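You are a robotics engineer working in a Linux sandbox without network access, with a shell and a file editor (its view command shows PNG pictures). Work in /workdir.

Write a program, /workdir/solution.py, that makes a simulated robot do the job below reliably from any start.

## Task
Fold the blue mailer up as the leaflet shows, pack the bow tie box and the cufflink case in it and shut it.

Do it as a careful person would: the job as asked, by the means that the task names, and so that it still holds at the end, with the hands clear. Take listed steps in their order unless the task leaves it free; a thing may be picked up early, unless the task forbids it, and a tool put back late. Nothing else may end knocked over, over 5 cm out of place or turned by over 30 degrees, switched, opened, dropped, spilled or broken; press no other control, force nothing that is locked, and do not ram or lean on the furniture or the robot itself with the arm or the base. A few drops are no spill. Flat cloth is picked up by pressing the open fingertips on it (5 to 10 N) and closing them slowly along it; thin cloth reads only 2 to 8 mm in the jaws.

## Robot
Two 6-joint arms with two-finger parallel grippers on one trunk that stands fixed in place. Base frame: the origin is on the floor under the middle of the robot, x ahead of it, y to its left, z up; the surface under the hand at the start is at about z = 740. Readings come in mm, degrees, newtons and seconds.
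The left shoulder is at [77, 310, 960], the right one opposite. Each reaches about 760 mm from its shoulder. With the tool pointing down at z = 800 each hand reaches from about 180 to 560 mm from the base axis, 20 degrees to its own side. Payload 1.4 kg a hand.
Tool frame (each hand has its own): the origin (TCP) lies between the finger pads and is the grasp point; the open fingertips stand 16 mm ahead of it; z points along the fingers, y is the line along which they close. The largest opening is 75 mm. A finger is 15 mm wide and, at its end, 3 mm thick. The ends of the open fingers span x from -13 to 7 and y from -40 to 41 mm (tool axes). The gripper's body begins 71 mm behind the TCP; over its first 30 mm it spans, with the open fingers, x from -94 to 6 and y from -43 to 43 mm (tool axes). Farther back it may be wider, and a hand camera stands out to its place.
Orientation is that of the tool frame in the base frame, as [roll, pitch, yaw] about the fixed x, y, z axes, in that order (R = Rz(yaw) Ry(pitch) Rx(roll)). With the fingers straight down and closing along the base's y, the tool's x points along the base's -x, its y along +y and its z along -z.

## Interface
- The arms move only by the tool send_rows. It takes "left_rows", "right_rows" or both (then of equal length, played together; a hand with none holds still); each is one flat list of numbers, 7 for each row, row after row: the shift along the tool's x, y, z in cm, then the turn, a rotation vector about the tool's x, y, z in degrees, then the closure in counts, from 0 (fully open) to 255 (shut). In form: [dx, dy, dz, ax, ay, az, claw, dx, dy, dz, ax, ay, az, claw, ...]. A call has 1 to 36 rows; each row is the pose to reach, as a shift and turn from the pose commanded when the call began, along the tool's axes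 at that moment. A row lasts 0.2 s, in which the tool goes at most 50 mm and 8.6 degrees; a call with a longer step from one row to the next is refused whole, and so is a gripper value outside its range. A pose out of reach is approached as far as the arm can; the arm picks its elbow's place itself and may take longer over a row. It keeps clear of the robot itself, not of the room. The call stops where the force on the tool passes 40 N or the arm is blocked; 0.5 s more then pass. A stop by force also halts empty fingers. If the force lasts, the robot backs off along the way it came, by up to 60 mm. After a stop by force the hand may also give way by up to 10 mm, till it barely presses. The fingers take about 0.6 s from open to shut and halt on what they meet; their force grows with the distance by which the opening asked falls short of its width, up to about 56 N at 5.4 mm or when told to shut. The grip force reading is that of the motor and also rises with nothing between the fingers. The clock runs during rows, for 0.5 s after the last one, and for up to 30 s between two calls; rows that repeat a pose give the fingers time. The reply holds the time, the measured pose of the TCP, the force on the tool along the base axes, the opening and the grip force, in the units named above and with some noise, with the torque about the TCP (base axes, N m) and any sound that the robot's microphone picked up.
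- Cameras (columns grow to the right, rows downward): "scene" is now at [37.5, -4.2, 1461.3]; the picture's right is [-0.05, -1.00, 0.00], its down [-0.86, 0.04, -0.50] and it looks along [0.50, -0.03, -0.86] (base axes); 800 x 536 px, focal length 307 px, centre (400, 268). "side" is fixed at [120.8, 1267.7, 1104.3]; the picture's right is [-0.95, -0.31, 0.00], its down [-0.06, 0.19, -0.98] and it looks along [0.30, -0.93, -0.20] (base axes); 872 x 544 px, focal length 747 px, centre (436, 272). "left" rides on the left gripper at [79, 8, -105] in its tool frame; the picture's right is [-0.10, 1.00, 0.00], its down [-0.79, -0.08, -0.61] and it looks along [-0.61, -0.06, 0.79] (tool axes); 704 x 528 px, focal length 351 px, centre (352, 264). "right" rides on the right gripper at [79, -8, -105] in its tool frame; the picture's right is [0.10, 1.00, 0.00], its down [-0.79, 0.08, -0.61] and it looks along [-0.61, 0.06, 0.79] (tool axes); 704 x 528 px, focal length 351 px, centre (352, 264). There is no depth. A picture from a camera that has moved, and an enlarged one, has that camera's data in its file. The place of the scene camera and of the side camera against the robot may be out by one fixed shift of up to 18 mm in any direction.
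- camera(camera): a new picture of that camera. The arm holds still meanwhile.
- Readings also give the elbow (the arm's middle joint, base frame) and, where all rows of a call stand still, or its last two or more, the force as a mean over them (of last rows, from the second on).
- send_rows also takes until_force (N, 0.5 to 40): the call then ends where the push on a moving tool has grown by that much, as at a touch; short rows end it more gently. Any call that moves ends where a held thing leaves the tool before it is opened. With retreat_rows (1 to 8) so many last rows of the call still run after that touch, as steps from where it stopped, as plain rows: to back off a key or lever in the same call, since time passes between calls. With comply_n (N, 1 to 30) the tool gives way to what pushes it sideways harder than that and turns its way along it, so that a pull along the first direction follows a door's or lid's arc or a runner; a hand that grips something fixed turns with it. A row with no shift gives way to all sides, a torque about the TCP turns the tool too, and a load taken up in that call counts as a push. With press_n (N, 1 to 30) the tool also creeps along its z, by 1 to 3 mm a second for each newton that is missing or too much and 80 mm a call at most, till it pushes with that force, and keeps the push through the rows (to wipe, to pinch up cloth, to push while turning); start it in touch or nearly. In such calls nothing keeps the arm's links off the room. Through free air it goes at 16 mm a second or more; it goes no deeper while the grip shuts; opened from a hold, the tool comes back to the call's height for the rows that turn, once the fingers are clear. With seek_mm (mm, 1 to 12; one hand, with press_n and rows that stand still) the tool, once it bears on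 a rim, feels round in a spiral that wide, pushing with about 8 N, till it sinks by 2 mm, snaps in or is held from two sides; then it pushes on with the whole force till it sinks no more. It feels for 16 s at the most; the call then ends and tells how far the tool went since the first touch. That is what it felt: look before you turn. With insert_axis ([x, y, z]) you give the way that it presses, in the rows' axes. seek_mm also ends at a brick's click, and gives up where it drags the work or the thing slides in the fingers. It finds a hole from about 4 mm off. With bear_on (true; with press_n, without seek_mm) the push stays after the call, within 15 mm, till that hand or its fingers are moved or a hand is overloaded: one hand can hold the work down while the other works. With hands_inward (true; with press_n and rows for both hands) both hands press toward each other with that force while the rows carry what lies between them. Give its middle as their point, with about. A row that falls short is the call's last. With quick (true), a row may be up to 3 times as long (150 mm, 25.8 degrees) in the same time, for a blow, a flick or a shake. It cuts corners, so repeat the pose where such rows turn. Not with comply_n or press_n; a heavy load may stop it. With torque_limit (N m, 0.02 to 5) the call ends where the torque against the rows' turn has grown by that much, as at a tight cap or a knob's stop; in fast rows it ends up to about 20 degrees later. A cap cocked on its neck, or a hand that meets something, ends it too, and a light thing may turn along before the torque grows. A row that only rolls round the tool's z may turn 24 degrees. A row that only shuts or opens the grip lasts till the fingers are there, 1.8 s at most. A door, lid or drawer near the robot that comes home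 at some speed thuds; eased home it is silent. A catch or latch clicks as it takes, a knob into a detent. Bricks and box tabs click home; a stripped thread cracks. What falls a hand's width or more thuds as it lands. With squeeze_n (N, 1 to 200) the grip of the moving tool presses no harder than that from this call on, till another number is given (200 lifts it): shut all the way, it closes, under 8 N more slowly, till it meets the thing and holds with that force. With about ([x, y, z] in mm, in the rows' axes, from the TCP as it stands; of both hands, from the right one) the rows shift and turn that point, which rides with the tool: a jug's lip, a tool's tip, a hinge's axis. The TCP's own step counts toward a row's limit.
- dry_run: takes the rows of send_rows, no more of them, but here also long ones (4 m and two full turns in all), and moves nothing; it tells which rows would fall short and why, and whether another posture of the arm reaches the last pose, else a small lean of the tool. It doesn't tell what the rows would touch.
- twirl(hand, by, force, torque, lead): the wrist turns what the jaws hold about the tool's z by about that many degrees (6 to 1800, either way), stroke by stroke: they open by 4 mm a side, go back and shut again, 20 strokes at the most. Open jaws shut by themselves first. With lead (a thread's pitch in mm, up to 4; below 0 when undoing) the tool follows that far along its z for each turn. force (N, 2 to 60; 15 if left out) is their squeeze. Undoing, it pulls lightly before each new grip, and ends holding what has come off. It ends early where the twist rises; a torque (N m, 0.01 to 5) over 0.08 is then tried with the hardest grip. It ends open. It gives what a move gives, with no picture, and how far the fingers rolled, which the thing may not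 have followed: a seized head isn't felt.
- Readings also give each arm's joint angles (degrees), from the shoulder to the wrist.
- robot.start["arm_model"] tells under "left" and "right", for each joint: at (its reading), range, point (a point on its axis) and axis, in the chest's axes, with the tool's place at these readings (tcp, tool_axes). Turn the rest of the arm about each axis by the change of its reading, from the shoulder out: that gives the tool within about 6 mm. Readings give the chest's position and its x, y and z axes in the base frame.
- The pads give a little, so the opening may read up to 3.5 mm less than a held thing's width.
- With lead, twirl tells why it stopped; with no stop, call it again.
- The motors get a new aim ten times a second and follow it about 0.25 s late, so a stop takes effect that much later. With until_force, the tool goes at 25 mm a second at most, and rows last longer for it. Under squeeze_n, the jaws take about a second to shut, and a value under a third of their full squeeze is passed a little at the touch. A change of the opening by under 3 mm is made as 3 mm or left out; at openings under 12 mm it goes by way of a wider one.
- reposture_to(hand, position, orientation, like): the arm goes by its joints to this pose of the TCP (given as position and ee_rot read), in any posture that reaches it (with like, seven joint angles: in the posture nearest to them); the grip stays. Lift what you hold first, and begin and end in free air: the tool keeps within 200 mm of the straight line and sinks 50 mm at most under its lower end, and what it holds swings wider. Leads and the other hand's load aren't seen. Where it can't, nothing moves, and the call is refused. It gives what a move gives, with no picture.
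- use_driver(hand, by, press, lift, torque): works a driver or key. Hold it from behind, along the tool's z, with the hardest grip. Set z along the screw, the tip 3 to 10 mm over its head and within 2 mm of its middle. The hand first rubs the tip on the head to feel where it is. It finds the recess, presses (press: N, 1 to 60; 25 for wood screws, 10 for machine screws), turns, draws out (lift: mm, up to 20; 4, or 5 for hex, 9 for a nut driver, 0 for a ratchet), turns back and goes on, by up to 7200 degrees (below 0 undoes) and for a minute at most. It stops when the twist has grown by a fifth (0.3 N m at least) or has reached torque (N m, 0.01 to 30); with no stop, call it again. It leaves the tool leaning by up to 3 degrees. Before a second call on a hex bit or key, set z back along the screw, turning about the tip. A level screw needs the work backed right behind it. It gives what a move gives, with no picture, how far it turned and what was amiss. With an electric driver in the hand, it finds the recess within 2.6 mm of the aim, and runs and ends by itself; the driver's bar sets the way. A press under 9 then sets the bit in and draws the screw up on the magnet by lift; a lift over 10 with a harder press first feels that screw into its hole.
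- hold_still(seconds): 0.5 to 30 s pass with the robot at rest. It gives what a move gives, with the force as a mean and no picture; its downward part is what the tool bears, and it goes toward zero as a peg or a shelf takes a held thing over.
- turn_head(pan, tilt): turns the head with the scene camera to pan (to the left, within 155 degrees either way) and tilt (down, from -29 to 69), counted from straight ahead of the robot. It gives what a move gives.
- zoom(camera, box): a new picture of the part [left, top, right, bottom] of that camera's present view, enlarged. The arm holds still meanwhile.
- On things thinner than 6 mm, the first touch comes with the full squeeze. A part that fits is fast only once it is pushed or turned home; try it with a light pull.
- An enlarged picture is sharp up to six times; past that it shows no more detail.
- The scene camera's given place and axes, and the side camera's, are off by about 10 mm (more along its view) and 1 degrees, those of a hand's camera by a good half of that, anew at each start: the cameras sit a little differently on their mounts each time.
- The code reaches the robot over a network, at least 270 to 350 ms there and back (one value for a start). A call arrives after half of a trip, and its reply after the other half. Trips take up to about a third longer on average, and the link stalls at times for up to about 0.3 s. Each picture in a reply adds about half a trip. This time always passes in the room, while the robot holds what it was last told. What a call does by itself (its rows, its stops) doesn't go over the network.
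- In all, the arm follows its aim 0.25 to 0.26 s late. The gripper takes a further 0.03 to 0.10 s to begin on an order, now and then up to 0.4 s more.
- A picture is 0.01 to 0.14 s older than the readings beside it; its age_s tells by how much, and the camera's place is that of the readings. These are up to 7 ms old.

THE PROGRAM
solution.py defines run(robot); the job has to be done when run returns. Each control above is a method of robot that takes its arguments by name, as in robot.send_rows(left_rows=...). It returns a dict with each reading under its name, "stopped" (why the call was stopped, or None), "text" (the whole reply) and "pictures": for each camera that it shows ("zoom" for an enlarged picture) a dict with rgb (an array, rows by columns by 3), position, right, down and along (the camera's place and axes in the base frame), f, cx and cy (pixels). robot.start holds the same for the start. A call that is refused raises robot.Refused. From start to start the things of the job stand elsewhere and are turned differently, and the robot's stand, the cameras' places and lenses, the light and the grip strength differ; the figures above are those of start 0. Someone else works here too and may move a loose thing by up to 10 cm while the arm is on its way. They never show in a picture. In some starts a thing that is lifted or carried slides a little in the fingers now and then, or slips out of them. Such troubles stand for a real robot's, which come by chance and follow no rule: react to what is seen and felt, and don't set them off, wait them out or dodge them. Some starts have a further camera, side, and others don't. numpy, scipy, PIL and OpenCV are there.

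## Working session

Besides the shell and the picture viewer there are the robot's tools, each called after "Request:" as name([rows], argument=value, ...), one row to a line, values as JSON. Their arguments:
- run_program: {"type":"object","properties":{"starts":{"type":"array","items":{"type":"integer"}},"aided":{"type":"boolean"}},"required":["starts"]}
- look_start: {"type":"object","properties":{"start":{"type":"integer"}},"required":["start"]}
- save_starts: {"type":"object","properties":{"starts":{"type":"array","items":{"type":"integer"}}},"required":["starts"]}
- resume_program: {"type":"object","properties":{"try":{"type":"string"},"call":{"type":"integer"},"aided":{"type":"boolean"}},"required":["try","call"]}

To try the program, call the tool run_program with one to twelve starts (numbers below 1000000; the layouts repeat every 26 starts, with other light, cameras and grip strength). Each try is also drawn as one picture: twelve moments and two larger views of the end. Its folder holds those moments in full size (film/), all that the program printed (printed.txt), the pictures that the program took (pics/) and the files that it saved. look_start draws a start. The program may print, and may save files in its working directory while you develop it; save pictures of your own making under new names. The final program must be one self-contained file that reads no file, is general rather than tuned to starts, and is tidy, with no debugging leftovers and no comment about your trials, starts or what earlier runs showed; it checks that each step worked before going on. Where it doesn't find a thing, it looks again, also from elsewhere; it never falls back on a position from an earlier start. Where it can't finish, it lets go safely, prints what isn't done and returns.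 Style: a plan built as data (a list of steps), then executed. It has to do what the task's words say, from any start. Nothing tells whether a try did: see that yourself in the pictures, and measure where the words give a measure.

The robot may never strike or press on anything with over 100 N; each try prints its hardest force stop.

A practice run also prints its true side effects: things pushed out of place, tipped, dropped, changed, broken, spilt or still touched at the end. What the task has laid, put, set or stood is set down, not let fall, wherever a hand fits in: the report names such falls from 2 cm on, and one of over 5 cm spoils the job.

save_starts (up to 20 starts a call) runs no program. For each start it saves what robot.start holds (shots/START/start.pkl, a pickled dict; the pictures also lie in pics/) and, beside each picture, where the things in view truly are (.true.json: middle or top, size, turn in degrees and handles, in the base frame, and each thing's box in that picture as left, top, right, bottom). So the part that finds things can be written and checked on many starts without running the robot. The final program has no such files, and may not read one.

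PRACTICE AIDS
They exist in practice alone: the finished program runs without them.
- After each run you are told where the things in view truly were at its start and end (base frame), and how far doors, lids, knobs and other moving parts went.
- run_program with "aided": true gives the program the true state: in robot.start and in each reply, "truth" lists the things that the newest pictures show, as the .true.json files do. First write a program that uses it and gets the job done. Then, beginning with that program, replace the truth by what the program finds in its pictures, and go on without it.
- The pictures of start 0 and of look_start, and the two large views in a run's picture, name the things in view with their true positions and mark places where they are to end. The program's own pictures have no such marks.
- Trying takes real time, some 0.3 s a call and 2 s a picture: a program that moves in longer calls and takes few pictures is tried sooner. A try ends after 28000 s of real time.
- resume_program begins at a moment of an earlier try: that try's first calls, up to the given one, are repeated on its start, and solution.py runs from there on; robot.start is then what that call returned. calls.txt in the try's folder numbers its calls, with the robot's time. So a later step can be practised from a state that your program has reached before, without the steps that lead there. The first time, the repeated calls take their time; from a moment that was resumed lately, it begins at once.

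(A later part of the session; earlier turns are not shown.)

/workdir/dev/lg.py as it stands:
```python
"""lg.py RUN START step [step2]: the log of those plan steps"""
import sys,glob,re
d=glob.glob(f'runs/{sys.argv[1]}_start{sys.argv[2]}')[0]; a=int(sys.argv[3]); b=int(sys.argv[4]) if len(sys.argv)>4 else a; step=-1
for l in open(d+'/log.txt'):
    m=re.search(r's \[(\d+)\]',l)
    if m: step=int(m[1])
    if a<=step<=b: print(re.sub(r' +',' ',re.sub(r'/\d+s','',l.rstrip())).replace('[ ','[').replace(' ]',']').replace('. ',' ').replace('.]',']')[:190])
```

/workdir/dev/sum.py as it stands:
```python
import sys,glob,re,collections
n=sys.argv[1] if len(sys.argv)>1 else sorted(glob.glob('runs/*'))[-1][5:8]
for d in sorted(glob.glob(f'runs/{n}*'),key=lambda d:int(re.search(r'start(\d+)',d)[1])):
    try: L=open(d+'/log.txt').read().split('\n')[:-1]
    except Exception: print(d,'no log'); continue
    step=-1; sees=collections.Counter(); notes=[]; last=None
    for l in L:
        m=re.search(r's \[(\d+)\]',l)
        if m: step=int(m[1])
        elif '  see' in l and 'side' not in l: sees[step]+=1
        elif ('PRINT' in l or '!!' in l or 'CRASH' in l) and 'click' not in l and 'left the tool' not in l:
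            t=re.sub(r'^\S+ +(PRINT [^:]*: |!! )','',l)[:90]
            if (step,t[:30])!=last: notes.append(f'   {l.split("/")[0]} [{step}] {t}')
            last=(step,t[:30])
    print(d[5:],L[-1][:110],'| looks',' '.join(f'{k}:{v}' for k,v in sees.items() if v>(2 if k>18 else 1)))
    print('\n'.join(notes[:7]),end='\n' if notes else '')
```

Request:
run_program(starts=[2,3,5,9,14,17,23,25], aided=true)

```text
start 2: the program ran to its end; ended at 810 s after 328 calls; force stops 0; side effects: none; picture: runs/062_start2/film.png
truly, at the start (base frame, mm): blue mailer middle [474.0, 107.0, 741.0], turned -57.0 degrees; bow tie box middle [426.0, 407.0, 749.0], turned -28.0 degrees; blue mailer inside top [477.0, 109.0, 743.0], turned -57.0 degrees; cufflink case middle [355.0, -130.0, 751.0], turned -104.0 degrees; blue mailer left inner wall middle [362.0, 279.0, 741.0], turned to 0.0 degrees (shut 90.0, open 0.0); blue mailer left wall top middle [382.0, 249.0, 741.0], turned to 0.0 degrees (shut 90.0, open 0.0); blue mailer left front ear middle [331.0, 159.0, 741.0], turned to -0.0 degrees (shut 90.0, open 0.0); blue mailer left outer wall middle [402.0, 218.0, 741.0], turned to -0.0 degrees (shut 90.0, open 0.0); blue mailer left back ear middle [484.0, 258.0, 741.0], turned to 0.0 degrees (shut 90.0, open 0.0); blue mailer front wall middle [396.0, 57.0, 741.0], turned to 0.0 degrees (shut 90.0, open 0.0); blue mailer left lid wing middle [567.0, 301.0, 741.0], turned to 0.0 degrees (shut 90.0, open 0.0); blue mailer back wall middle [552.0, 158.0, 741.0], turned to -0.0 degrees (shut 90.0, open 0.0); blue mailer lid middle [628.0, 207.0, 741.0], turned to -0.0 degrees (shut 90.0, open 0.0); blue mailer right front ear middle [463.0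, -44.0, 741.0], turned to -0.0 degrees (shut 90.0, open 0.0)
truly, at the end (base frame, mm): blue mailer middle [448.0, 6.0, 741.0], turned -85.0 degrees; bow tie box middle [478.0, 21.0, 752.0], turned 94.0 degrees; blue mailer inside top [452.0, 6.0, 743.0], turned -85.0 degrees; cufflink case middle [428.0, -4.0, 754.0], turned -84.0 degrees; blue mailer left wall top middle [440.0, 101.0, 809.0], turned to 83.3 degrees (shut 90.0, open 0.0); blue mailer left front ear middle [407.0, 98.0, 774.0], turned to 89.5 degrees (shut 90.0, open 0.0); blue mailer right front ear middle [423.0, -92.0, 774.0], turned to 89.5 degrees (shut 90.0, open 0.0); blue mailer right wall top middle [455.0, -89.0, 809.0], turned to 81.1 degrees (shut 90.0, open 0.0); blue mailer left outer wall middle [440.0, 104.0, 775.0], turned to 89.6 degrees (shut 90.0, open 0.0)
truly, parts that move: blue mailer left inner wall turns from 90 (shut) to 0 (open) degrees: 0 at the start, 0 to 99.2 on the way, 96 at the end; blue mailer left wall top turns from 90 (shut) to 0 (open) degrees: 0 at the start, -0.1 to 98.2 on the way, 83.3 at the end; blue mailer left front ear turns from 90 (shut) to 0 (open) degrees: -0 at the start, -9 to 161.2 on the way, 89.5 at the end; blue mailer left outer wall turns from 90 (shut) to 0 (open) degrees: -0 at the start, -0 to 90.5 on the way, 89.6 at the end; blue mailer left back ear turns from 90 (shut) to 0 (open) degrees: 0 at the start, -41 to 156.6 on the way, 89.5 at the end; blue mailer front wall turns from 90 (shut) to 0 (open) degrees: 0 at the start, -0.1 to 140.7 on the way, 89.4 at the end; blue mailer left lid wing turns from 90 (shut) to 0 (open) degrees: 0 at the start, 0 to 92.7 on the way, 89.1 at the end; blue mailer back wall turns from 90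 (shut) to 0 (open) degrees: -0 at the start, -0 to 150.1 on the way, 90.8 at the end

start 3: the program ran to its end; ended at 815 s after 318 calls; force stops 0; side effects: none; picture: runs/062_start3/film.png
truly, at the start (base frame, mm): blue mailer middle [467.0, 150.0, 741.0], turned -163.0 degrees; bow tie box middle [541.0, 377.0, 749.0], turned -59.0 degrees; blue mailer inside top [468.0, 146.0, 743.0], turned -163.0 degrees; cufflink case middle [519.0, -406.0, 751.0], turned -173.0 degrees; blue mailer front wall middle [440.0, 238.0, 741.0], turned to 0.0 degrees (shut 90.0, open 0.0); blue mailer right front ear middle [324.0, 202.0, 741.0], turned to -0.0 degrees (shut 90.0, open 0.0); blue mailer right lid wing middle [413.0, -58.0, 741.0], turned to 0.0 degrees (shut 90.0, open 0.0)
truly, at the end (base frame, mm): blue mailer middle [432.0, 1.0, 741.0], turned -86.0 degrees; bow tie box middle [456.0, 6.0, 752.0], turned -84.0 degrees; blue mailer inside top [436.0, 1.0, 743.0], turned -86.0 degrees; cufflink case middle [404.0, -11.0, 754.0], turned -85.0 degrees; blue mailer right front ear middle [406.0, -97.0, 774.0], turned to 89.5 degrees (shut 90.0, open 0.0); blue mailer right wall top middle [439.0, -94.0, 809.0], turned to 81.0 degrees (shut 90.0, open 0.0); blue mailer left wall top middle [426.0, 96.0, 809.0], turned to 84.6 degrees (shut 90.0, open 0.0); blue mailer left front ear middle [393.0, 93.0, 774.0], turned to 89.5 degrees (shut 90.0, open 0.0); blue mailer right outer wall middle [439.0, -98.0, 775.0], turned to 89.7 degrees (shut 90.0, open 0.0); blue mailer left outer wall middle [426.0, 99.0, 775.0], turned to 89.6 degrees (shut 90.0, open 0.0); blue mailer right inner wall middle [439.0, -91.0, 777.0],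 turned to 98.3 degrees (shut 90.0, open 0.0)
truly, parts that move: blue mailer front wall turns from 90 (shut) to 0 (open) degrees: 0 at the start, 0 to 142.3 on the way, 89.3 at the end; blue mailer right front ear turns from 90 (shut) to 0 (open) degrees: -0 at the start, -12.4 to 161.6 on the way, 89.5 at the end; blue mailer right lid wing turns from 90 (shut) to 0 (open) degrees: 0 at the start, 0 to 94.4 on the way, 89.1 at the end; blue mailer left front ear turns from 90 (shut) to 0 (open) degrees: -0 at the start, -12.4 to 160.1 on the way, 89.5 at the end; blue mailer right outer wall turns from 90 (shut) to 0 (open) degrees: -0 at the start, -0 to 90.4 on the way, 89.7 at the end; blue mailer right wall top turns from 90 (shut) to 0 (open) degrees: -0 at the start, -0.1 to 98.6 on the way, 81 at the end; blue mailer right inner wall turns from 90 (shut) to 0 (open) degrees: -0 at the start, -0.1 to 109.7 on the way, 98.3 at the end; blue mailer left outer wall turns from 90 (shut) to 0 (open) degrees: -0 at the start, -0 to 90.4 on the way, 89.6 at the end

start 5: the program ran to its end; ended at 799 s after 332 calls; force stops 0; side effects: none; picture: runs/062_start5/film.png
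truly, at the start (base frame, mm): blue mailer middle [369.0, -16.0, 741.0], turned -108.0 degrees; bow tie box middle [599.0, 265.0, 749.0], turned -139.0 degrees; blue mailer inside top [373.0, -18.0, 743.0], turned -108.0 degrees; cufflink case middle [318.0, -315.0, 751.0], turned -94.0 degrees; blue mailer right outer wall middle [329.0, -142.0, 741.0], turned to -0.0 degrees (shut 90.0, open 0.0); blue mailer right wall top middle [318.0, -177.0, 741.0], turned to 0.0 degrees (shut 90.0, open 0.0); blue mailer right inner wall middle [307.0, -212.0, 741.0], turned to 0.0 degrees (shut 90.0, open 0.0); blue mailer right front ear middle [245.0, -104.0, 741.0], turned to -0.0 degrees (shut 90.0, open 0.0); blue mailer right back ear middle [419.0, -160.0, 741.0], turned to 0.0 degrees (shut 90.0, open 0.0); blue mailer front wall middle [281.0, 12.0, 741.0], turned to 0.0 degrees (shut 90.0, open 0.0); blue mailer back wall middle [457.0, -45.0, 741.0], turned to -0.0 degrees (shut 90.0, open 0.0); blue mailer right lid wing middle [510.0, -179.0, 741.0], turned to 0.0 degrees (shut 90.0, open 0.0); blue mailer lid middle [544.0, -73.0, 741.0], turned to -0.0 degrees (shut 90.0, open 0.0); blue mailer left front ear middle [320.0, 127.0, 741.0], turned to -0.0 degrees (shut 90.0, open 0.0); blue mailer left outer wall middle [410.0, 109.0, 741.0], turned to -0.0 degrees (shut 90.0, open 0.0); blue mailer left inner wall middle [432.0, 179.0, 741.0], turned to 0.0 degrees (shut 90.0, open 0.0)
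truly, at the end (base frame, mm): blue mailer middle [440.0, 2.0, 741.0], turned -86.0 degrees; bow tie box middle [471.0, 17.0, 752.0], turned -86.0 degrees; blue mailer inside top [444.0, 3.0, 743.0], turned -86.0 degrees; cufflink case middle [420.0, -14.0, 754.0], turned -88.0 degrees; blue mailer left wall top middle [434.0, 97.0, 809.0], turned to 81.4 degrees (shut 90.0, open 0.0); blue mailer left front ear middle [401.0, 95.0, 774.0], turned to 89.5 degrees (shut 90.0, open 0.0); blue mailer right front ear middle [413.0, -95.0, 774.0], turned to 89.5 degrees (shut 90.0, open 0.0); blue mailer right wall top middle [446.0, -93.0, 809.0], turned to 81.0 degrees (shut 90.0, open 0.0); blue mailer left outer wall middle [434.0, 101.0, 775.0], turned to 89.6 degrees (shut 90.0, open 0.0); blue mailer right outer wall middle [447.0, -96.0, 775.0], turned to 89.7 degrees (shut 90.0, open 0.0)
truly, parts that move: blue mailer right outer wall turns from 90 (shut) to 0 (open) degrees: -0 at the start, -0 to 90.4 on the way, 89.7 at the end; blue mailer right wall top turns from 90 (shut) to 0 (open) degrees: 0 at the start, -0.1 to 98.2 on the way, 81 at the end; blue mailer right inner wall turns from 90 (shut) to 0 (open) degrees: 0 at the start, -0.1 to 109.6 on the way, 98.3 at the end; blue mailer right front ear turns from 90 (shut) to 0 (open) degrees: -0 at the start, -4.6 to 161.3 on the way, 89.5 at the end; blue mailer right back ear turns from 90 (shut) to 0 (open) degrees: 0 at the start, -54.7 to 150.8 on the way, 89.5 at the end; blue mailer front wall turns from 90 (shut) to 0 (open) degrees: 0 at the start, 0 to 137.9 on the way, 89.4 at the end; blue mailer back wall turns from 90 (shut) to 0 (open) degrees: -0 at the start, -0 to 153.9 on the way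, 91 at the end; blue mailer right lid wing turns from 90 (shut) to 0 (open) degrees: 0 at the start, 0 to 92 on the way, 89.1 at the end

start 9: the program ran to its end; ended at 797 s after 320 calls; force stops 0; side effects: none; picture: runs/062_start9/film.png
truly, at the start (base frame, mm): blue mailer middle [349.0, -9.0, 741.0], turned -67.0 degrees; bow tie box middle [513.0, 305.0, 749.0], turned 89.0 degrees; blue mailer inside top [353.0, -7.0, 743.0], turned -67.0 degrees; cufflink case middle [268.0, -333.0, 751.0], turned 47.0 degrees; blue mailer left outer wall middle [297.0, 112.0, 741.0], turned to -0.0 degrees (shut 90.0, open 0.0); blue mailer left wall top middle [282.0, 146.0, 741.0], turned to 0.0 degrees (shut 90.0, open 0.0); blue mailer right front ear middle [314.0, -156.0, 741.0], turned to -0.0 degrees (shut 90.0, open 0.0); blue mailer left inner wall middle [268.0, 179.0, 741.0], turned to 0.0 degrees (shut 90.0, open 0.0); blue mailer right outer wall middle [402.0, -130.0, 741.0], turned to -0.0 degrees (shut 90.0, open 0.0); blue mailer right wall top middle [416.0, -164.0, 741.0], turned to 0.0 degrees (shut 90.0, open 0.0); blue mailer left back ear middle [385.0, 139.0, 741.0], turned to 0.0 degrees (shut 90.0, open 0.0); blue mailer right inner wall middle [431.0, -197.0, 741.0], turned to 0.0 degrees (shut 90.0, open 0.0); blue mailer left front ear middle [218.0, 66.0, 741.0], turned to -0.0 degrees (shut 90.0, open 0.0); blue mailer front wall middle [265.0, -45.0, 741.0], turned to 0.0 degrees (shut 90.0, open 0.0); blue mailer right back ear middle [481.0, -84.0, 741.0], turned to 0.0 degrees (shut 90.0, open 0.0); blue mailer back wall middle [434.0, 28.0, 741.0], turned to -0.0 degrees (shut 90.0, open 0.0)
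truly, at the end (base frame, mm): blue mailer middle [412.0, -3.0, 741.0], turned -89.0 degrees; bow tie box middle [443.0, 10.0, 752.0], turned 91.0 degrees; blue mailer inside top [416.0, -3.0, 743.0], turned -89.0 degrees; cufflink case middle [393.0, -12.0, 754.0], turned 91.0 degrees; blue mailer right front ear middle [381.0, -99.0, 774.0], turned to 89.5 degrees (shut 90.0, open 0.0); blue mailer right wall top middle [414.0, -98.0, 809.0], turned to 82.1 degrees (shut 90.0, open 0.0); blue mailer left wall top middle [410.0, 92.0, 809.0], turned to 81.5 degrees (shut 90.0, open 0.0); blue mailer left front ear middle [377.0, 91.0, 774.0], turned to 89.5 degrees (shut 90.0, open 0.0); blue mailer right outer wall middle [415.0, -102.0, 775.0], turned to 89.6 degrees (shut 90.0, open 0.0); blue mailer left outer wall middle [410.0, 95.0, 775.0], turned to 89.6 degrees (shut 90.0, open 0.0); blue mailer right inner wall middle [414.0, -95.0, 776.0], turned to 97.2 degrees (shut 90.0, open 0.0); blue mailer right lid wing middle [415.0, -90.0, 781.0], turned to 89.1 degrees (shut 90.0, open 0.0); blue mailer left inner wall middle [410.0, 88.0, 777.0], turned to 97.9 degrees (shut 90.0, open 0.0)
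truly, parts that move: blue mailer left outer wall turns from 90 (shut) to 0 (open) degrees: -0 at the start, -0 to 90.4 on the way, 89.6 at the end; blue mailer left wall top turns from 90 (shut) to 0 (open) degrees: 0 at the start, -0.2 to 98.1 on the way, 81.5 at the end; blue mailer right front ear turns from 90 (shut) to 0 (open) degrees: -0 at the start, -10.5 to 156.8 on the way, 89.5 at the end; blue mailer left inner wall turns from 90 (shut) to 0 (open) degrees: 0 at the start, -0.1 to 109.5 on the way, 97.9 at the end; blue mailer right outer wall turns from 90 (shut) to 0 (open) degrees: -0 at the start, -0 to 90.4 on the way, 89.6 at the end; blue mailer right wall top turns from 90 (shut) to 0 (open) degrees: 0 at the start, 0 to 98.9 on the way, 82.1 at the end; blue mailer left back ear turns from 90 (shut) to 0 (open) degrees: 0 at the start, -46.8 to 155.1 on the way, 89.5 at the end; blue mailer right inner wall turns from 90 (shut) to 0 (open) degrees: 0 at the start, 0 to 104.2 on the way, 97.2 at the end

start 14: the program ran to its end; ended at 142 s after 103 calls; force stops 0; side effects: none; picture: runs/062_start14/film.png
truly, at the start (base frame, mm): blue mailer middle [386.0, 7.0, 741.0], turned -48.0 degrees; bow tie box middle [372.0, 307.0, 749.0], turned -112.0 degrees; blue mailer inside top [389.0, 9.0, 743.0], turned -48.0 degrees; cufflink case middle [224.0, -293.0, 751.0], turned 41.0 degrees; blue mailer left outer wall middle [298.0, 105.0, 741.0], turned to -0.0 degrees (shut 90.0, open 0.0); blue mailer left wall top middle [273.0, 132.0, 741.0], turned to 0.0 degrees (shut 90.0, open 0.0); blue mailer left inner wall middle [249.0, 159.0, 741.0], turned to 0.0 degrees (shut 90.0, open 0.0); blue mailer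 left back ear middle [373.0, 158.0, 741.0], turned to 0.0 degrees (shut 90.0, open 0.0); blue mailer front wall middle [318.0, -55.0, 741.0], turned to 0.0 degrees (shut 90.0, open 0.0); blue mailer right front ear middle [400.0, -145.0, 741.0], turned to -0.0 degrees (shut 90.0, open 0.0); blue mailer left front ear middle [237.0, 36.0, 741.0], turned to -0.0 degrees (shut 90.0, open 0.0); blue mailer back wall middle [455.0, 69.0, 741.0], turned to -0.0 degrees (shut 90.0, open 0.0); blue mailer left lid wing middle [448.0, 213.0, 741.0], turned to 0.0 degrees (shut 90.0, open 0.0); blue mailer right outer wall middle [475.0, -92.0, 741.0], turned to -0.0 degrees (shut 90.0, open 0.0); blue mailer right wall top middle [499.0, -119.0, 741.0], turned to 0.0 degrees (shut 90.0, open 0.0); blue mailer lid middle [523.0, 129.0, 741.0], turned to -0.0 degrees (shut 90.0, open 0.0)
truly, at the end (base frame, mm): blue mailer middle [386.0, 7.0, 741.0], turned -48.0 degrees; bow tie box middle [375.0, 464.0, 749.0], turned 90.0 degrees; blue mailer inside top [389.0, 9.0, 743.0], turned -48.0 degrees; cufflink case middle [224.0, -293.0, 751.0], turned 41.0 degrees; blue mailer left inner wall middle [249.0, 159.0, 741.0], turned to 0.0 degrees (shut 90.0, open 0.0); blue mailer left lid wing middle [448.0, 213.0, 741.0], turned to 0.0 degrees (shut 90.0, open 0.0); blue mailer left back ear middle [373.0, 158.0, 741.0], turned to 0.0 degrees (shut 90.0, open 0.0); blue mailer left wall top middle [273.0, 132.0, 741.0], turned to 0.0 degrees (shut 90.0, open 0.0); blue mailer right front ear middle [400.0, -145.0, 741.0], turned to -0.0 degrees (shut 90.0, open 0.0); blue mailer left outer wall middle [298.0, 105.0, 741.0], turned to -0.0 degrees (shut 90.0, open 0.0)
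truly, parts that move: blue mailer left outer wall turns from 90 (shut) to 0 (open) degrees: -0 at the start, -0 to -0 on the way, -0 at the end; blue mailer left wall top turns from 90 (shut) to 0 (open) degrees: 0 at the start, 0 to 0 on the way, 0 at the end; blue mailer left inner wall turns from 90 (shut) to 0 (open) degrees: 0 at the start, 0 to 0 on the way, 0 at the end; blue mailer left back ear turns from 90 (shut) to 0 (open) degrees: 0 at the start, 0 to 0 on the way, 0 at the end; blue mailer front wall turns from 90 (shut) to 0 (open) degrees: 0 at the start, 0 to 0 on the way, 0 at the end; blue mailer right front ear turns from 90 (shut) to 0 (open) degrees: -0 at the start, -0 to -0 on the way, -0 at the end; blue mailer left front ear turns from 90 (shut) to 0 (open) degrees: -0 at the start, -0 to -0 on the way, -0 at the end; blue mailer back wall turns from 90 (shut) to 0 (open) degrees: -0 at the start, -0 to -0 on the way, -0 at the end

start 17: the program ran to its end; ended at 859 s after 354 calls; force stops 1, the hardest at 40 N; side effects: none; picture: runs/062_start17/film.png
truly, at the start (base frame, mm): blue mailer middle [364.0, -75.0, 741.0], turned -26.0 degrees; bow tie box middle [558.0, 273.0, 749.0], turned 92.0 degrees; blue mailer inside top [366.0, -71.0, 743.0], turned -26.0 degrees; cufflink case middle [527.0, -327.0, 751.0], turned 98.0 degrees; blue mailer left lid wing middle [343.0, 140.0, 741.0], turned to 0.0 degrees (shut 90.0, open 0.0); blue mailer tuck flap middle [481.0, 170.0, 741.0], turned to -0.0 degrees (shut 90.0, open 0.0); blue mailer right front ear middle [434.0, -209.0, 741.0], turned to -0.0 degrees (shut 90.0, open 0.0); blue mailer front wall middle [324.0, -158.0, 741.0], turned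 to 0.0 degrees (shut 90.0, open 0.0); blue mailer left back ear middle [294.0, 60.0, 741.0], turned to 0.0 degrees (shut 90.0, open 0.0); blue mailer lid middle [444.0, 91.0, 741.0], turned to -0.0 degrees (shut 90.0, open 0.0); blue mailer left front ear middle [215.0, -104.0, 741.0], turned to -0.0 degrees (shut 90.0, open 0.0)
truly, at the end (base frame, mm): blue mailer middle [419.0, 20.0, 741.0], turned -86.0 degrees; bow tie box middle [446.0, 30.0, 752.0], turned 97.0 degrees; blue mailer inside top [423.0, 20.0, 743.0], turned -86.0 degrees; cufflink case middle [398.0, 4.0, 754.0], turned 96.0 degrees; blue mailer left wall top middle [411.0, 115.0, 809.0], turned to 84.0 degrees (shut 90.0, open 0.0); blue mailer left front ear middle [378.0, 112.0, 774.0], turned to 89.5 degrees (shut 90.0, open 0.0); blue mailer left outer wall middle [411.0, 118.0, 775.0], turned to 89.6 degrees (shut 90.0, open 0.0); blue mailer left inner wall middle [412.0, 111.0, 776.0], turned to 95.4 degrees (shut 90.0, open 0.0); blue mailer left lid wing middle [413.0, 107.0, 781.0], turned to 89.1 degrees (shut 90.0, open 0.0); blue mailer left back ear middle [443.0, 117.0, 773.0], turned to 89.5 degrees (shut 90.0, open 0.0); blue mailer right front ear middle [393.0, -77.0, 774.0], turned to 89.5 degrees (shut 90.0, open 0.0); blue mailer right wall top middle [426.0, -75.0, 809.0], turned to 80.4 degrees (shut 90.0, open 0.0); blue mailer right outer wall middle [426.0, -78.0, 775.0], turned to 89.7 degrees (shut 90.0, open 0.0)
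truly, parts that move: blue mailer left lid wing turns from 90 (shut) to 0 (open) degrees: 0 at the start, 0 to 89.7 on the way, 89.1 at the end; blue mailer tuck flap turns from 90 (shut) to 0 (open) degrees: -0 at the start, -0 to 122.1 on the way, 88.4 at the end; blue mailer right front ear turns from 90 (shut) to 0 (open) degrees: -0 at the start, -5.4 to 158.2 on the way, 89.5 at the end; blue mailer front wall turns from 90 (shut) to 0 (open) degrees: 0 at the start, 0 to 138.5 on the way, 89.3 at the end; blue mailer left back ear turns from 90 (shut) to 0 (open) degrees: 0 at the start, -46.3 to 152 on the way, 89.5 at the end; blue mailer lid turns from 90 (shut) to 0 (open) degrees: -0 at the start, -11.8 to 91.3 on the way, 91.2 at the end; blue mailer left front ear turns from 90 (shut) to 0 (open) degrees: -0 at the start, -5.4 to 159.7 on the way, 89.5 at the end; blue mailer back wall turns from 90 (shut) to 0 (open) degrees: -0 at the start, -0 to 151.5 on the way, 91.1 at the end

start 23: the program ran to its end; ended at 813 s after 332 calls; force stops 0; side effects: none; picture: runs/062_start23/film.png
truly, at the start (base frame, mm): blue mailer middle [512.0, 134.0, 741.0], turned -164.0 degrees; bow tie box middle [355.0, 379.0, 749.0], turned -103.0 degrees; blue mailer inside top [513.0, 130.0, 743.0], turned -164.0 degrees; cufflink case middle [420.0, -297.0, 751.0], turned 97.0 degrees; blue mailer right front ear middle [370.0, 189.0, 741.0], turned to -0.0 degrees (shut 90.0, open 0.0); blue mailer right inner wall middle [314.0, 79.0, 741.0], turned to 0.0 degrees (shut 90.0, open 0.0); blue mailer right wall top middle [349.0, 88.0, 741.0], turned to 0.0 degrees (shut 90.0, open 0.0); blue mailer right outer wall middle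 [385.0, 98.0, 741.0], turned to -0.0 degrees (shut 90.0, open 0.0); blue mailer right back ear middle [420.0, 14.0, 741.0], turned to 0.0 degrees (shut 90.0, open 0.0); blue mailer front wall middle [487.0, 223.0, 741.0], turned to 0.0 degrees (shut 90.0, open 0.0); blue mailer back wall middle [537.0, 45.0, 741.0], turned to -0.0 degrees (shut 90.0, open 0.0); blue mailer right lid wing middle [454.0, -73.0, 741.0], turned to 0.0 degrees (shut 90.0, open 0.0); blue mailer left front ear middle [604.0, 255.0, 741.0], turned to -0.0 degrees (shut 90.0, open 0.0); blue mailer lid middle [562.0, -42.0, 741.0], turned to -0.0 degrees (shut 90.0, open 0.0); blue mailer left outer wall middle [639.0, 170.0, 741.0], turned to -0.0 degrees (shut 90.0, open 0.0)
truly, at the end (base frame, mm): blue mailer middle [430.0, 0.0, 741.0], turned -85.0 degrees; bow tie box middle [462.0, 7.0, 752.0], turned -85.0 degrees; blue mailer inside top [434.0, 1.0, 743.0], turned -85.0 degrees; cufflink case middle [413.0, -15.0, 754.0], turned 97.0 degrees; blue mailer left wall top middle [421.0, 95.0, 809.0], turned to 81.0 degrees (shut 90.0, open 0.0); blue mailer right front ear middle [406.0, -97.0, 774.0], turned to 89.5 degrees (shut 90.0, open 0.0); blue mailer left front ear middle [389.0, 92.0, 774.0], turned to 89.5 degrees (shut 90.0, open 0.0); blue mailer right wall top middle [439.0, -95.0, 809.0], turned to 83.6 degrees (shut 90.0, open 0.0); blue mailer left outer wall middle [421.0, 98.0, 775.0], turned to 89.7 degrees (shut 90.0, open 0.0); blue mailer left inner wall middle [422.0, 91.0, 777.0], turned to 98.3 degrees (shut 90.0, open 0.0); blue mailer right outer wall middle [439.0, -98.0, 775.0], turned to 89.6 degrees (shut 90.0, open 0.0)
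truly, parts that move: blue mailer right front ear turns from 90 (shut) to 0 (open) degrees: -0 at the start, -10.6 to 156.9 on the way, 89.5 at the end; blue mailer right inner wall turns from 90 (shut) to 0 (open) degrees: 0 at the start, 0 to 101.6 on the way, 95.7 at the end; blue mailer right wall top turns from 90 (shut) to 0 (open) degrees: 0 at the start, 0 to 98.9 on the way, 83.6 at the end; blue mailer right outer wall turns from 90 (shut) to 0 (open) degrees: -0 at the start, -0 to 90.4 on the way, 89.6 at the end; blue mailer right back ear turns from 90 (shut) to 0 (open) degrees: 0 at the start, -56.8 to 152.8 on the way, 89.5 at the end; blue mailer front wall turns from 90 (shut) to 0 (open) degrees: 0 at the start, 0 to 141.4 on the way, 89.4 at the end; blue mailer back wall turns from 90 (shut) to 0 (open) degrees: -0 at the start, -0 to 154.5 on the way, 91 at the end; blue mailer right lid wing turns from 90 (shut) to 0 (open) degrees: 0 at the start, 0 to 95.5 on the way, 89.1 at the end

start 25: the program ran to its end; ended at 770 s after 349 calls; force stops 0; side effects: gift mailer is still touched; gift mailer back is still touched; gift mailer front is still touched; gift mailer lid is still touched; picture: runs/062_start25/film.png
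truly, at the start (base frame, mm): blue mailer middle [506.0, 49.0, 741.0], turned 2.0 degrees; bow tie box middle [539.0, 423.0, 749.0], turned -60.0 degrees; blue mailer inside top [506.0, 53.0, 743.0], turned 2.0 degrees; cufflink case middle [368.0, -342.0, 751.0], turned 36.0 degrees; blue mailer left back ear middle [381.0, 135.0, 741.0], turned to 0.0 degrees (shut 90.0, open 0.0); blue mailer left lid wing middle [386.0, 228.0, 741.0], turned to 0.0 degrees (shut 90.0, open 0.0); blue mailer left front ear middle [389.0, -47.0, 741.0], turned to -0.0 degrees (shut 90.0, open 0.0); blue mailer left outer wall middle [374.0, 43.0, 741.0], turned to -0.0 degrees (shut 90.0, open 0.0); blue mailer left wall top middle [337.0, 42.0, 741.0], turned to 0.0 degrees (shut 90.0, open 0.0); blue mailer left inner wall middle [301.0, 40.0, 741.0], turned to 0.0 degrees (shut 90.0, open 0.0); blue mailer back wall middle [502.0, 142.0, 741.0], turned to -0.0 degrees (shut 90.0, open 0.0); blue mailer lid middle [498.0, 232.0, 741.0], turned to -0.0 degrees (shut 90.0, open 0.0); blue mailer front wall middle [510.0, -43.0, 741.0], turned to 0.0 degrees (shut 90.0, open 0.0); blue mailer tuck flap middle [495.0, 319.0, 741.0], turned to -0.0 degrees (shut 90.0, open 0.0); blue mailer right lid wing middle [610.0, 237.0, 741.0], turned to 0.0 degrees (shut 90.0, open 0.0); blue mailer right back ear middle [623.0, 145.0, 741.0], turned to 0.0 degrees (shut 90.0, open 0.0)
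truly, at the end (base frame, mm): blue mailer middle [270.0, 460.0, 907.0], turned 0.0 degrees; bow tie box middle [264.0, 494.0, 910.0], turned 0.0 degrees; blue mailer inside top [270.0, 464.0, 908.0], turned 0.0 degrees; cufflink case middle [378.0, -465.0, 751.0], turned 90.0 degrees; blue mailer back wall middle [273.0, 527.0, 923.0], turned to 87.3 degrees (shut 90.0, open 0.0); blue mailer front wall middle [280.0, 411.0, 954.0], turned to 88.3 degrees (shut 90.0, open 0.0); blue mailer left inner wall middle [188.0, 469.0, 959.0], turned to 97.0 degrees (shut 90.0, open 0.0); blue mailer left back ear middle [182.0, 501.0, 950.0], turned to 89.5 degrees (shut 90.0, open 0.0); blue mailer left outer wall middle [181.0, 469.0, 960.0], turned to 89.6 degrees (shut 90.0, open 0.0); blue mailer left wall top middle [190.0, 478.0, 991.0], turned to 82.4 degrees (shut 90.0, open 0.0); blue mailer left front ear middle [186.0, 436.0, 967.0], turned to 89.5 degrees (shut 90.0, open 0.0); blue mailer right inner wall middle [367.0, 470.0, 921.0], turned to 93.8 degrees (shut 90.0, open 0.0); blue mailer right back ear middle [368.0, 502.0, 910.0], turned to 89.5 degrees (shut 90.0, open 0.0); blue mailer right outer wall middle [373.0, 470.0, 919.0], turned to 89.6 degrees (shut 90.0, open 0.0); blue mailer lid middle [291.0, 558.0, 1007.0], turned to -2.2 degrees (shut 90.0, open 0.0); blue mailer right wall top middle [377.0, 479.0, 951.0], turned to 85.6 degrees (shut 90.0, open 0.0)
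truly, parts that move: blue mailer left back ear turns from 90 (shut) to 0 (open) degrees: 0 at the start, -55 to 153.3 on the way, 89.5 at the end; blue mailer left lid wing turns from 90 (shut) to 0 (open) degrees: 0 at the start, 0 to 0.2 on the way, 0.2 at the end; blue mailer left front ear turns from 90 (shut) to 0 (open) degrees: -0 at the start, -11 to 161.5 on the way, 89.5 at the end; blue mailer left outer wall turns from 90 (shut) to 0 (open) degrees: -0 at the start, -0 to 90.4 on the way, 89.6 at the end; blue mailer left wall top turns from 90 (shut) to 0 (open) degrees: 0 at the start, 0 to 98.1 on the way, 82.4 at the end; blue mailer left inner wall turns from 90 (shut) to 0 (open) degrees: 0 at the start, 0 to 99.7 on the way, 97 at the end; blue mailer back wall turns from 90 (shut) to 0 (open) degrees: -0 at the start, -0 to 154 on the way, 87.3 at the end; blue mailer lid turns from 90 (shut) to 0 (open) degrees: -0 at the start, -9.9 to 1.1 on the way, -2.2 at the end
```

```bash
cd /workdir && python3 dev/sum.py 062
```

```text
062_start2 328/810s DONE | looks 5:2 6:2 10:2
062_start3 318/815s DONE | looks 10:2
062_start5 332/799s DONE | looks 5:2 6:2 10:2
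062_start9 320/797s DONE | looks 5:2 10:2
062_start14 103/140s FAILED 4 | looks 4:5
   53 [4] the work is out of reach
062_start17 354/859s DONE | looks 4:2 10:2 16:2 17:2
   51 [4] the cufflink case is no longer where it was
   247 [16] stopped in row 2 (right hand): the force on the tool passed its limit at 40 N (the reading
062_start23 332/812s DONE | looks 5:2 10:2 15:2
062_start25 349/769s FAILED 17 | looks 5:2 10:2 15:2 17:10
   274 [17] something is in the way of the fingers
   343 [17] the mailer cannot be made out
```

```bash
cd /workdir && python3 dev/lg.py 062 25 17 | head -60; python3 dev/lg.py 062 14 4; cat src/1_geom.py | sed -n 1,120p
```

```text
243 [17] pack the bow tie box
245 item bow 1.00 [370.9 464.4 89.9] err [-7.1 -0.6 -0.1] z749 t0
247 item bow 0.89 [370 469.9 89.6] err [-8 4.9 -0.4] z749 t0
248  l[-468.8 -44.1 35.6] F[1 1 2] w70.0 M[438 5 741] y-88 t0 bow[378 465 749] y90 t0 cuf[378 -465 751] y90 t0
249  l[-469 -44.2 5.4] F[0 0 4] w70.0 M[438 5 741] y-88 t0 bow[378 465 749] y90 t0 cuf[378 -465 751] y90 t0
250  l[-468.7 -44.9 5.2] F[1 -2 3] w49.0 M[438 5 741] y-88 t0 bow[377 465 750] y90 t0 cuf[378 -465 751] y90 t0
252  l[-2.6 15.7 41.5] F[-3 -3 0] w49.0 M[438 5 741] y-88 t0 bow[451 11 787] y-88 t23 cuf[378 -465 751] y90 t0
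253  l[-0.6 20.4 40.5] F[-1 -3 1] w49.0 M[438 5 741] y-88 t0 bow[455 10 786] y-88 t23 cuf[378 -465 751] y90 t0
254  l[-2.7 24.1 16.3] F[-0 -1 4] w49.0 M[439 4 741] y-88 t0 bow[459 12 762] y-88 t22 cuf[378 -465 751] y90 t0
255  l[-0.1 31.9 19.7] F[1 -0 1] w57.0 M[442 3 741] y-88 t0 bow[470 11 752] y-88 t0 cuf[378 -465 751] y90 t0
256  l[-5.1 -3.3 92.1] F[-1 -1 -3] w57.0 M[441 4 741] y-88 t0 bow[469 11 752] y-88 t0 cuf[378 -465 751] y90 t0
257  l[-175.4 6.1 95.5] F[3 3 0] w57.0 M[441 4 741] y-88 t0 bow[469 11 752] y-88 t0 cuf[378 -465 751] y90 t0
259 see 0.93 [437.1 2.4 -87.5] err [-3.9 -1.6 0.5] t0 B=88/?
261 item bow 1.00 [474.2 10.5 92.6] err [5.2 -0.5 0.6] z752 t0 uv [-6.5 37.4]
265  r[-0.2 -63.9 33.5] F[-1 3 5] w2.0 M[442 4 743] y-88 t2 bow[469 11 755] y-88 t2 cuf[378 -465 751] y90 t0
266  r[-0.4 -69.5 33.9] F[-1 3 1] w2.0 M[437 2 745] y-90 t3 bow[464 8 757] y-90 t3 cuf[378 -465 751] y90 t0
267  r[8.5 -75.6 117.1] F[-2 2 -1] w40.1 M[435 2 741] y-90 t0 bow[463 8 752] y-90 t0 cuf[378 -465 751] y90 t0
269 see 0.90 [429.7 0.1 -89.7] err [-5.3 -1.9 0.3] t0 B=88/?
271 item bow 1.00 [468.2 6.6 90.3] err [5.2 -1.4 0.3] z752 t0 uv [-6.3 38.5]
273  l[-2.2 41.4 46.9] F[1 0 0] w69.9 M[441 2 765] y-90 t24 bow[475 8 762] y-90 t24 cuf[378 -465 751] y90 t0
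274 PRINT pack the bow tie box: something is in the way of the fingers
275  l[-15.9 35.9 119.8] F[-1 -2 -2] w75.0 M[440 5 752] y-90 t10 bow[474 11 757] y-90 t10 cuf[378 -465 751] y90 t0
276  r[479.2 -171 249.7] F[-2 -1 -2] w60.2 M[440 5 752] y-90 t10 bow[474 11 757] y-90 t10 cuf[378 -465 751] y90 t0
277  l[-481.7 -167.9 179.4] F[-2 4 0] w75.0 M[439 5 741] y-90 t0 bow[472 11 752] y-90 t0 cuf[378 -465 751] y90 t0
279  r[479.3 -172.5 178.8] F[2 1 1] w60.2 M[439 5 741] y-90 t0 bow[472 11 752] y-90 t0 cuf[378 -465 751] y90 t0
282 see 0.90 [434 3.7 -89.8] err [-5 -1.3 0.2] t0 B=87/?
284 item bow 1.00 [477.1 10.1 90.2] err [5.1 -0.9 0.2] z752 t0 uv [-6.3 43.1]
286  l[-0.1 46.6 50] F[-4 -7 2] w69.9 M[447 5 767] y-90 t26 bow[481 11 763] y-90 t26 cuf[378 -465 751] y90 t0
287 PRINT pack the bow tie box: something is in the way of the fingers
288  l[-13.5 42 123.7] F[-2 -3 -2] w75.0 M[452 10 751] y-92 t10 bow[486 16 757] y-92 t10 cuf[378 -465 751] y90 t0
289  r[483.5 -175.4 248.9] F[-1 -1 -2] w75.0 M[452 10 751] y-92 t10 bow[486 16 757] y-92 t10 cuf[378 -465 751] y90 t0
290  l[-475.7 -173.2 180.5] F[0 1 0] w75.0 M[452 10 741] y-91 t0 bow[484 16 752] y-91 t0 cuf[378 -465 751] y90 t0
292  r[483.7 -174.7 180.8] F[1 1 3] w75.0 M[452 10 741] y-91 t0 bow[484 16 752] y-91 t0 cuf[378 -465 751] y90 t0
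295 see 0.91 [447.4 8.8 -90.7] err [-4.6 -1.2 0.3] t0 B=88/?
297 item bow 1.00 [489.9 14.6 89.1] err [5.9 -1.4 0.1] z752 t0 uv [-6.3 42.4]
301  l[0.5 -62.9 33.6] F[-4 -4 3] w2.0 M[451 11 743] y-91 t2 bow[483 16 755] y-91 t2 cuf[378 -465 751] y90 t0
302  l[9.9 -78.5 34.5] F[2 4 3] w2.0 M[437 3 745] y-89 t3 bow[468 10 758] y-89 t3 cuf[378 -465 751] y90 t0
303  l[0.7 -83.7 118.4] F[1 -0 -2] w40.1 M[436 3 741] y-89 t0 bow[468 10 752] y-90 t0 cuf[378 -465 751] y90 t0
305 see 0.92 [432.9 1.6 -89.1] err [-3.1 -1.4 -0.1] t0 B=88/?
307 item bow 1.00 [473.6 8.8 90.8] err [5.6 -1.2 0.8] z752 t0 uv [-6.6 40.9]
309  l[-2 44.8 50.6] F[-3 -7 1] w69.9 M[443 4 767] y-90 t26 bow[477 10 763] y-90 t26 cuf[378 -465 751] y90 t0
310 PRINT pack the bow tie box: something is in the way of the fingers
311  l[-16.5 40.7 120.5] F[2 1 0] w75.0 M[444 8 752] y-89 t11 bow[478 15 757] y-89 t11 cuf[378 -465 751] y90 t0
312  r[479 -180.4 252.8] F[-3 -2 -3] w75.0 M[444 8 753] y-89 t11 bow[478 15 757] y-89 t11 cuf[378 -465 751] y90 t0
313  l[-481.5 -164.9 180.6] F[-2 3 -1] w75.0 M[443 8 741] y-89 t0 bow[476 15 752] y-89 t0 cuf[378 -465 751] y90 t0
315  r[479.8 -179.5 182.6] F[0 0 2] w75.0 M[443 8 741] y-89 t0 bow[476 15 752] y-89 t0 cuf[378 -465 751] y90 t0
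318 see 0.92 [440.1 6 -88.5] err [-2.9 -2 0.5] t0 B=88/?
320 item bow 1.00 [481.2 13.8 91.5] err [5.2 -1.2 0.5] z752 t0 uv [-6.7 41.3]
324  r[-1.5 -63.9 35.9] F[1 -1 5] w2.2 M[444 8 743] y-89 t2 bow[476 15 755] y-89 t2 cuf[378 -465 751] y90 t0
325  r[0.7 -70.7 37.4] F[-3 4 1] w2.2 M[439 3 745] y-90 t3 bow[470 10 758] y-90 t3 cuf[378 -465 751] y90 t0
326  r[12.7 -77.4 119.2] F[2 -2 -3] w40.1 M[438 3 741] y-90 t0 bow[470 10 752] y-90 t0 cuf[378 -465 751] y90 t0
328 see 0.91 [433 1.7 -89.5] err [-5 -1.3 0.5] t0 B=88/?
330 item bow 1.00 [466.2 8.4 90.5] err [-3.8 -1.6 0.5] z752 t0 uv [-6.4 33.2]
332  l[-4.6 32.5 40.1] F[-5 -10 1] w70.0 M[441 3 760] y-90 t18 bow[476 10 760] y-90 t18 cuf[378 -465 751] y90 t0
333 PRINT pack the bow tie box: something is in the way of the fingers
334  l[-19.2 30.4 117.1] F[0 -0 -3] w74.5 M[445 17 847] y-89 t16 bow[479 24 849] y-89 t16 cuf[378 -465 751] y90 t0
335  r[480 -178 250.8] F[-1 -1 -3] w60.2 M[445 17 847] y-89 t16 bow[479 24 849] y-89 t16 cuf[378 -465 751] y90 t0
336  l[-478.9 -169.1 177.5] F[-2 5 -0] w74.5 M[272 459 906] y0 t20 bow[266 493 908] y0 t20 cuf[378 -465 751] y90 t0
338  r[480.9 -177.3 180.5] F[1 1 3] w60.2 M[272 459 906] y0 t20 bow[266 493 909] y0 t20 cuf[378 -465 751] y90 t0
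341 see 0.00 [433 1.7 -89.5] err [161 -457.3 -89.5] t20 B=101/87
51 [4] move the cufflink case out of the way
53 item cuf 1.00 [222.5 -292.3 41] err [-1.5 0.7 0] z751 t0
53 PRINT move the cufflink case out of the way: the work is out of reach
54  l[-431.5 228.6 248.7] F[-1 -4 -4] w74.7 M[386 7 741] y-48 t0 bow[375 464 749] y90 t0 cuf[224 -293 751] y41 t0
55  r[277.8 -417.8 249.7] F[-2 0 -2] w75.1 M[386 7 741] y-48 t0 bow[375 464 749] y90 t0 cuf[224 -293 751] y41 t0
56  l[-432.2 229.4 180] F[1 1 1] w74.7 M[386 7 741] y-48 t0 bow[375 464 749] y90 t0 cuf[224 -293 751] y41 t0
58  r[277.2 -418.1 179.4] F[2 -0 2] w75.1 M[386 7 741] y-48 t0 bow[375 464 749] y90 t0 cuf[224 -293 751] y41 t0
61 see 0.95 [382 6.6 -47.6] err [-4 -0.4 0.4] t0 B=0/?
63 item cuf 1.00 [222.5 -292.3 41] err [-1.5 0.7 0] z751 t0
63 PRINT move the cufflink case out of the way: the work is out of reach
64  l[-431.5 228.7 251.6] F[-0 -6 -5] w74.7 M[386 7 741] y-48 t0 bow[375 464 749] y90 t0 cuf[224 -293 751] y41 t0
65  r[277.3 -417.5 249.7] F[-3 0 -3] w75.1 M[386 7 741] y-48 t0 bow[375 464 749] y90 t0 cuf[224 -293 751] y41 t0
66  l[-431.3 229 180.5] F[-0 1 2] w74.7 M[386 7 741] y-48 t0 bow[375 464 749] y90 t0 cuf[224 -293 751] y41 t0
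68  r[276.9 -418.3 179.5] F[1 0 2] w75.1 M[386 7 741] y-48 t0 bow[375 464 749] y90 t0 cuf[224 -293 751] y41 t0
71 see 0.95 [382 6.7 -47.6] err [-4 -0.3 0.4] t0 B=0/?
73 item cuf 1.00 [222.5 -292.3 41] err [-1.5 0.7 0] z751 t0
73 PRINT move the cufflink case out of the way: the work is out of reach
74  l[-431.9 227.7 249.2] F[1 -1 -2] w74.7 M[386 7 741] y-48 t0 bow[375 464 749] y90 t0 cuf[224 -293 751] y41 t0
75  r[277.3 -417.1 251] F[-3 -1 -2] w75.1 M[386 7 741] y-48 t0 bow[375 464 749] y90 t0 cuf[224 -293 751] y41 t0
76  l[-431.3 229 180] F[-0 0 2] w74.7 M[386 7 741] y-48 t0 bow[375 464 749] y90 t0 cuf[224 -293 751] y41 t0
78  r[277.7 -417.9 181.5] F[1 -0 2] w75.1 M[386 7 741] y-48 t0 bow[375 464 749] y90 t0 cuf[224 -293 751] y41 t0
81 see 0.95 [382 6.6 -47.6] err [-4 -0.4 0.4] t0 B=0/?
83 item cuf 1.00 [222.5 -292.3 41] err [-1.5 0.7 0] z751 t0
83 PRINT move the cufflink case out of the way: the work is out of reach
84  l[-431.8 228.8 251.2] F[0 -5 -3] w74.7 M[386 7 741] y-48 t0 bow[375 464 749] y90 t0 cuf[224 -293 751] y41 t0
85  r[277.4 -418.4 251.1] F[-5 -0 -4] w75.1 M[386 7 741] y-48 t0 bow[375 464 749] y90 t0 cuf[224 -293 751] y41 t0
86  l[-432.6 230.7 181.1] F[0 1 2] w74.7 M[386 7 741] y-48 t0 bow[375 464 749] y90 t0 cuf[224 -293 751] y41 t0
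88  r[277.3 -419.3 180.7] F[-0 1 3] w75.1 M[386 7 741] y-48 t0 bow[375 464 749] y90 t0 cuf[224 -293 751] y41 t0
91 see 0.95 [382 6.6 -47.6] err [-4 -0.4 0.4] t0 B=0/?
93 item cuf 1.00 [222.5 -292.3 41] err [-1.5 0.7 0] z751 t0
93 PRINT move the cufflink case out of the way: the work is out of reach
94  l[-432.3 228.4 252.2] F[-0 -5 -4] w74.7 M[386 7 741] y-48 t0 bow[375 464 749] y90 t0 cuf[224 -293 751] y41 t0
95  r[278.2 -417.8 251.9] F[-1 -1 -2] w75.1 M[386 7 741] y-48 t0 bow[375 464 749] y90 t0 cuf[224 -293 751] y41 t0
96  l[-432.3 228.9 181.1] F[-0 3 1] w74.7 M[386 7 741] y-48 t0 bow[375 464 749] y90 t0 cuf[224 -293 751] y41 t0
98  r[278.3 -418.5 181.1] F[-1 -0 1] w75.1 M[386 7 741] y-48 t0 bow[375 464 749] y90 t0 cuf[224 -293 751] y41 t0
101 see 0.95 [382 6.7 -47.6] err [-4 -0.3 0.4] t0 B=0/?
103 item cuf 1.00 [222.5 -292.3 41] err [-1.5 0.7 -0] z751 t0
103 FAILED 4
"""Fold the blue mailer, pack the bow tie box and the cufflink case in it and shut it.

Lengths are in mm, angles in degrees, forces in newtons. The mailer's own frame has its origin
on the table under the middle of the floor panel, u along the floor and v toward the lid.
"""
import contextlib
import functools
import itertools
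import re
from collections import namedtuple

import cv2
import numpy as np
from scipy.ndimage import map_coordinates
from scipy.spatial.transform import Rotation

TABLE = 740.0
CARD = 3.0
STAND = 200.0  # the robot's own stand hides the table up to this x
LEFT, RIGHT = -1, 1
SIDES = (LEFT, RIGHT)


class Setback(Exception):
    """A step did not have its effect."""


class OutOfReach(Setback):
    """The mailer lies where the arms cannot work on it."""


# ---------------------------------------------------------------- geometry

def vec(*values):
    return np.array(values, float)


X, Y, Z = np.eye(3)


def sin(angle):
    return np.sin(np.radians(angle))


def cos(angle):
    return np.cos(np.radians(angle))


def wrap(angle, period=360):
    return (angle + period / 2) % period - period / 2


def unit(v):
    return v / (np.linalg.norm(v, axis=-1, keepdims=True) + 1e-12)


def turn(rotvec):
    """The matrix of a rotation vector."""
    return cv2.Rodrigues(np.radians(rotvec))[0]


def rotvec(matrix):
    return Rotation.from_matrix(matrix).as_rotvec(degrees=True)


def tool_axes(along, camera_side):
    """Tool axes with the fingers along one direction and the hand camera toward another."""
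    z = unit(vec(*along))
    x = unit(vec(*camera_side) - z * np.dot(camera_side, z))
    return np.column_stack([x, np.cross(z, x), z])


def solve(residuals, x, mean, sigma, scale, rounds=3):
    """Gauss-Newton with a Cauchy loss on the residuals and a normal prior on x."""
    x = np.array(x, float)
    for _ in range(rounds):
        r = residuals(x)
        slopes = np.column_stack([(residuals(x + d) - r) / 0.02 for d in 0.02 * np.eye(len(x))])
        weighted = slopes.T / (scale ** 2 + r ** 2)
        prior = 1 / np.square(sigma)
        x -= np.linalg.solve(weighted @ slopes + np.diag(prior), weighted @ r + prior * (x - mean))
    return x


# ---------------------------------------------------------------- the arm's kinematics

JOINT_MIN = vec(-148, -88, 2, -88, 2, -113)
JOINT_MAX = vec(173, 118, 175, 85, 178, 113)
LINKS = [vec(20, 0, 0), vec(0, 0, 264), vec(-60, 0, 245), vec(0, 0, 74), vec(0, 0, 0),
         vec(44, 0, 182.3)]
TCP_TO_TIP = vec(0, 0, 16)


def shoulder(side):
    return vec(60, -300 * side, 960)


def forward(side, joints):
    """The fingertip's place, the tool's axes, and each joint's place and axis."""
    place, axes, hinges = shoulder(side), np.eye(3), []
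    for axis, angle, link in zip((side * Z, Y, Y, Y, side * X, side * Z),
                                 joints - vec(0, 0, 0, 0, 90, 0), LINKS):
        hinges.append((place, axes @ axis))
        axes = axes @ turn(axis * angle)
        place = place + axes @ link
    return place, axes, hinges


def inverse(side, tip, axes):
    """The joint angles for a fingertip pose, or None if the arm cannot take it."""
    wrist = tip - axes @ LINKS[5] - shoulder(side)
    swing = np.degrees(np.arctan2(wrist[1], wrist[0]))
    local = turn(-swing * Z) @ axes
    lean = -np.degrees(np.arcsin(local[1, 2]))
    pitch = np.degrees(np.arctan2(local[0, 2], local[2, 2])) % 360
    rest = turn(-lean * X) @ turn(-pitch * Y) @ local
    roll = np.degrees(np.arctan2(rest[1, 0], rest[0, 0]))
    out = np.hypot(*wrist[:2]) - LINKS[0][0] - LINKS[3][2] * sin(pitch)
    up = wrist[2] - LINKS[3][2] * cos(pitch)
    upper, fore = LINKS[1][2], np.linalg.norm(LINKS[2])
```

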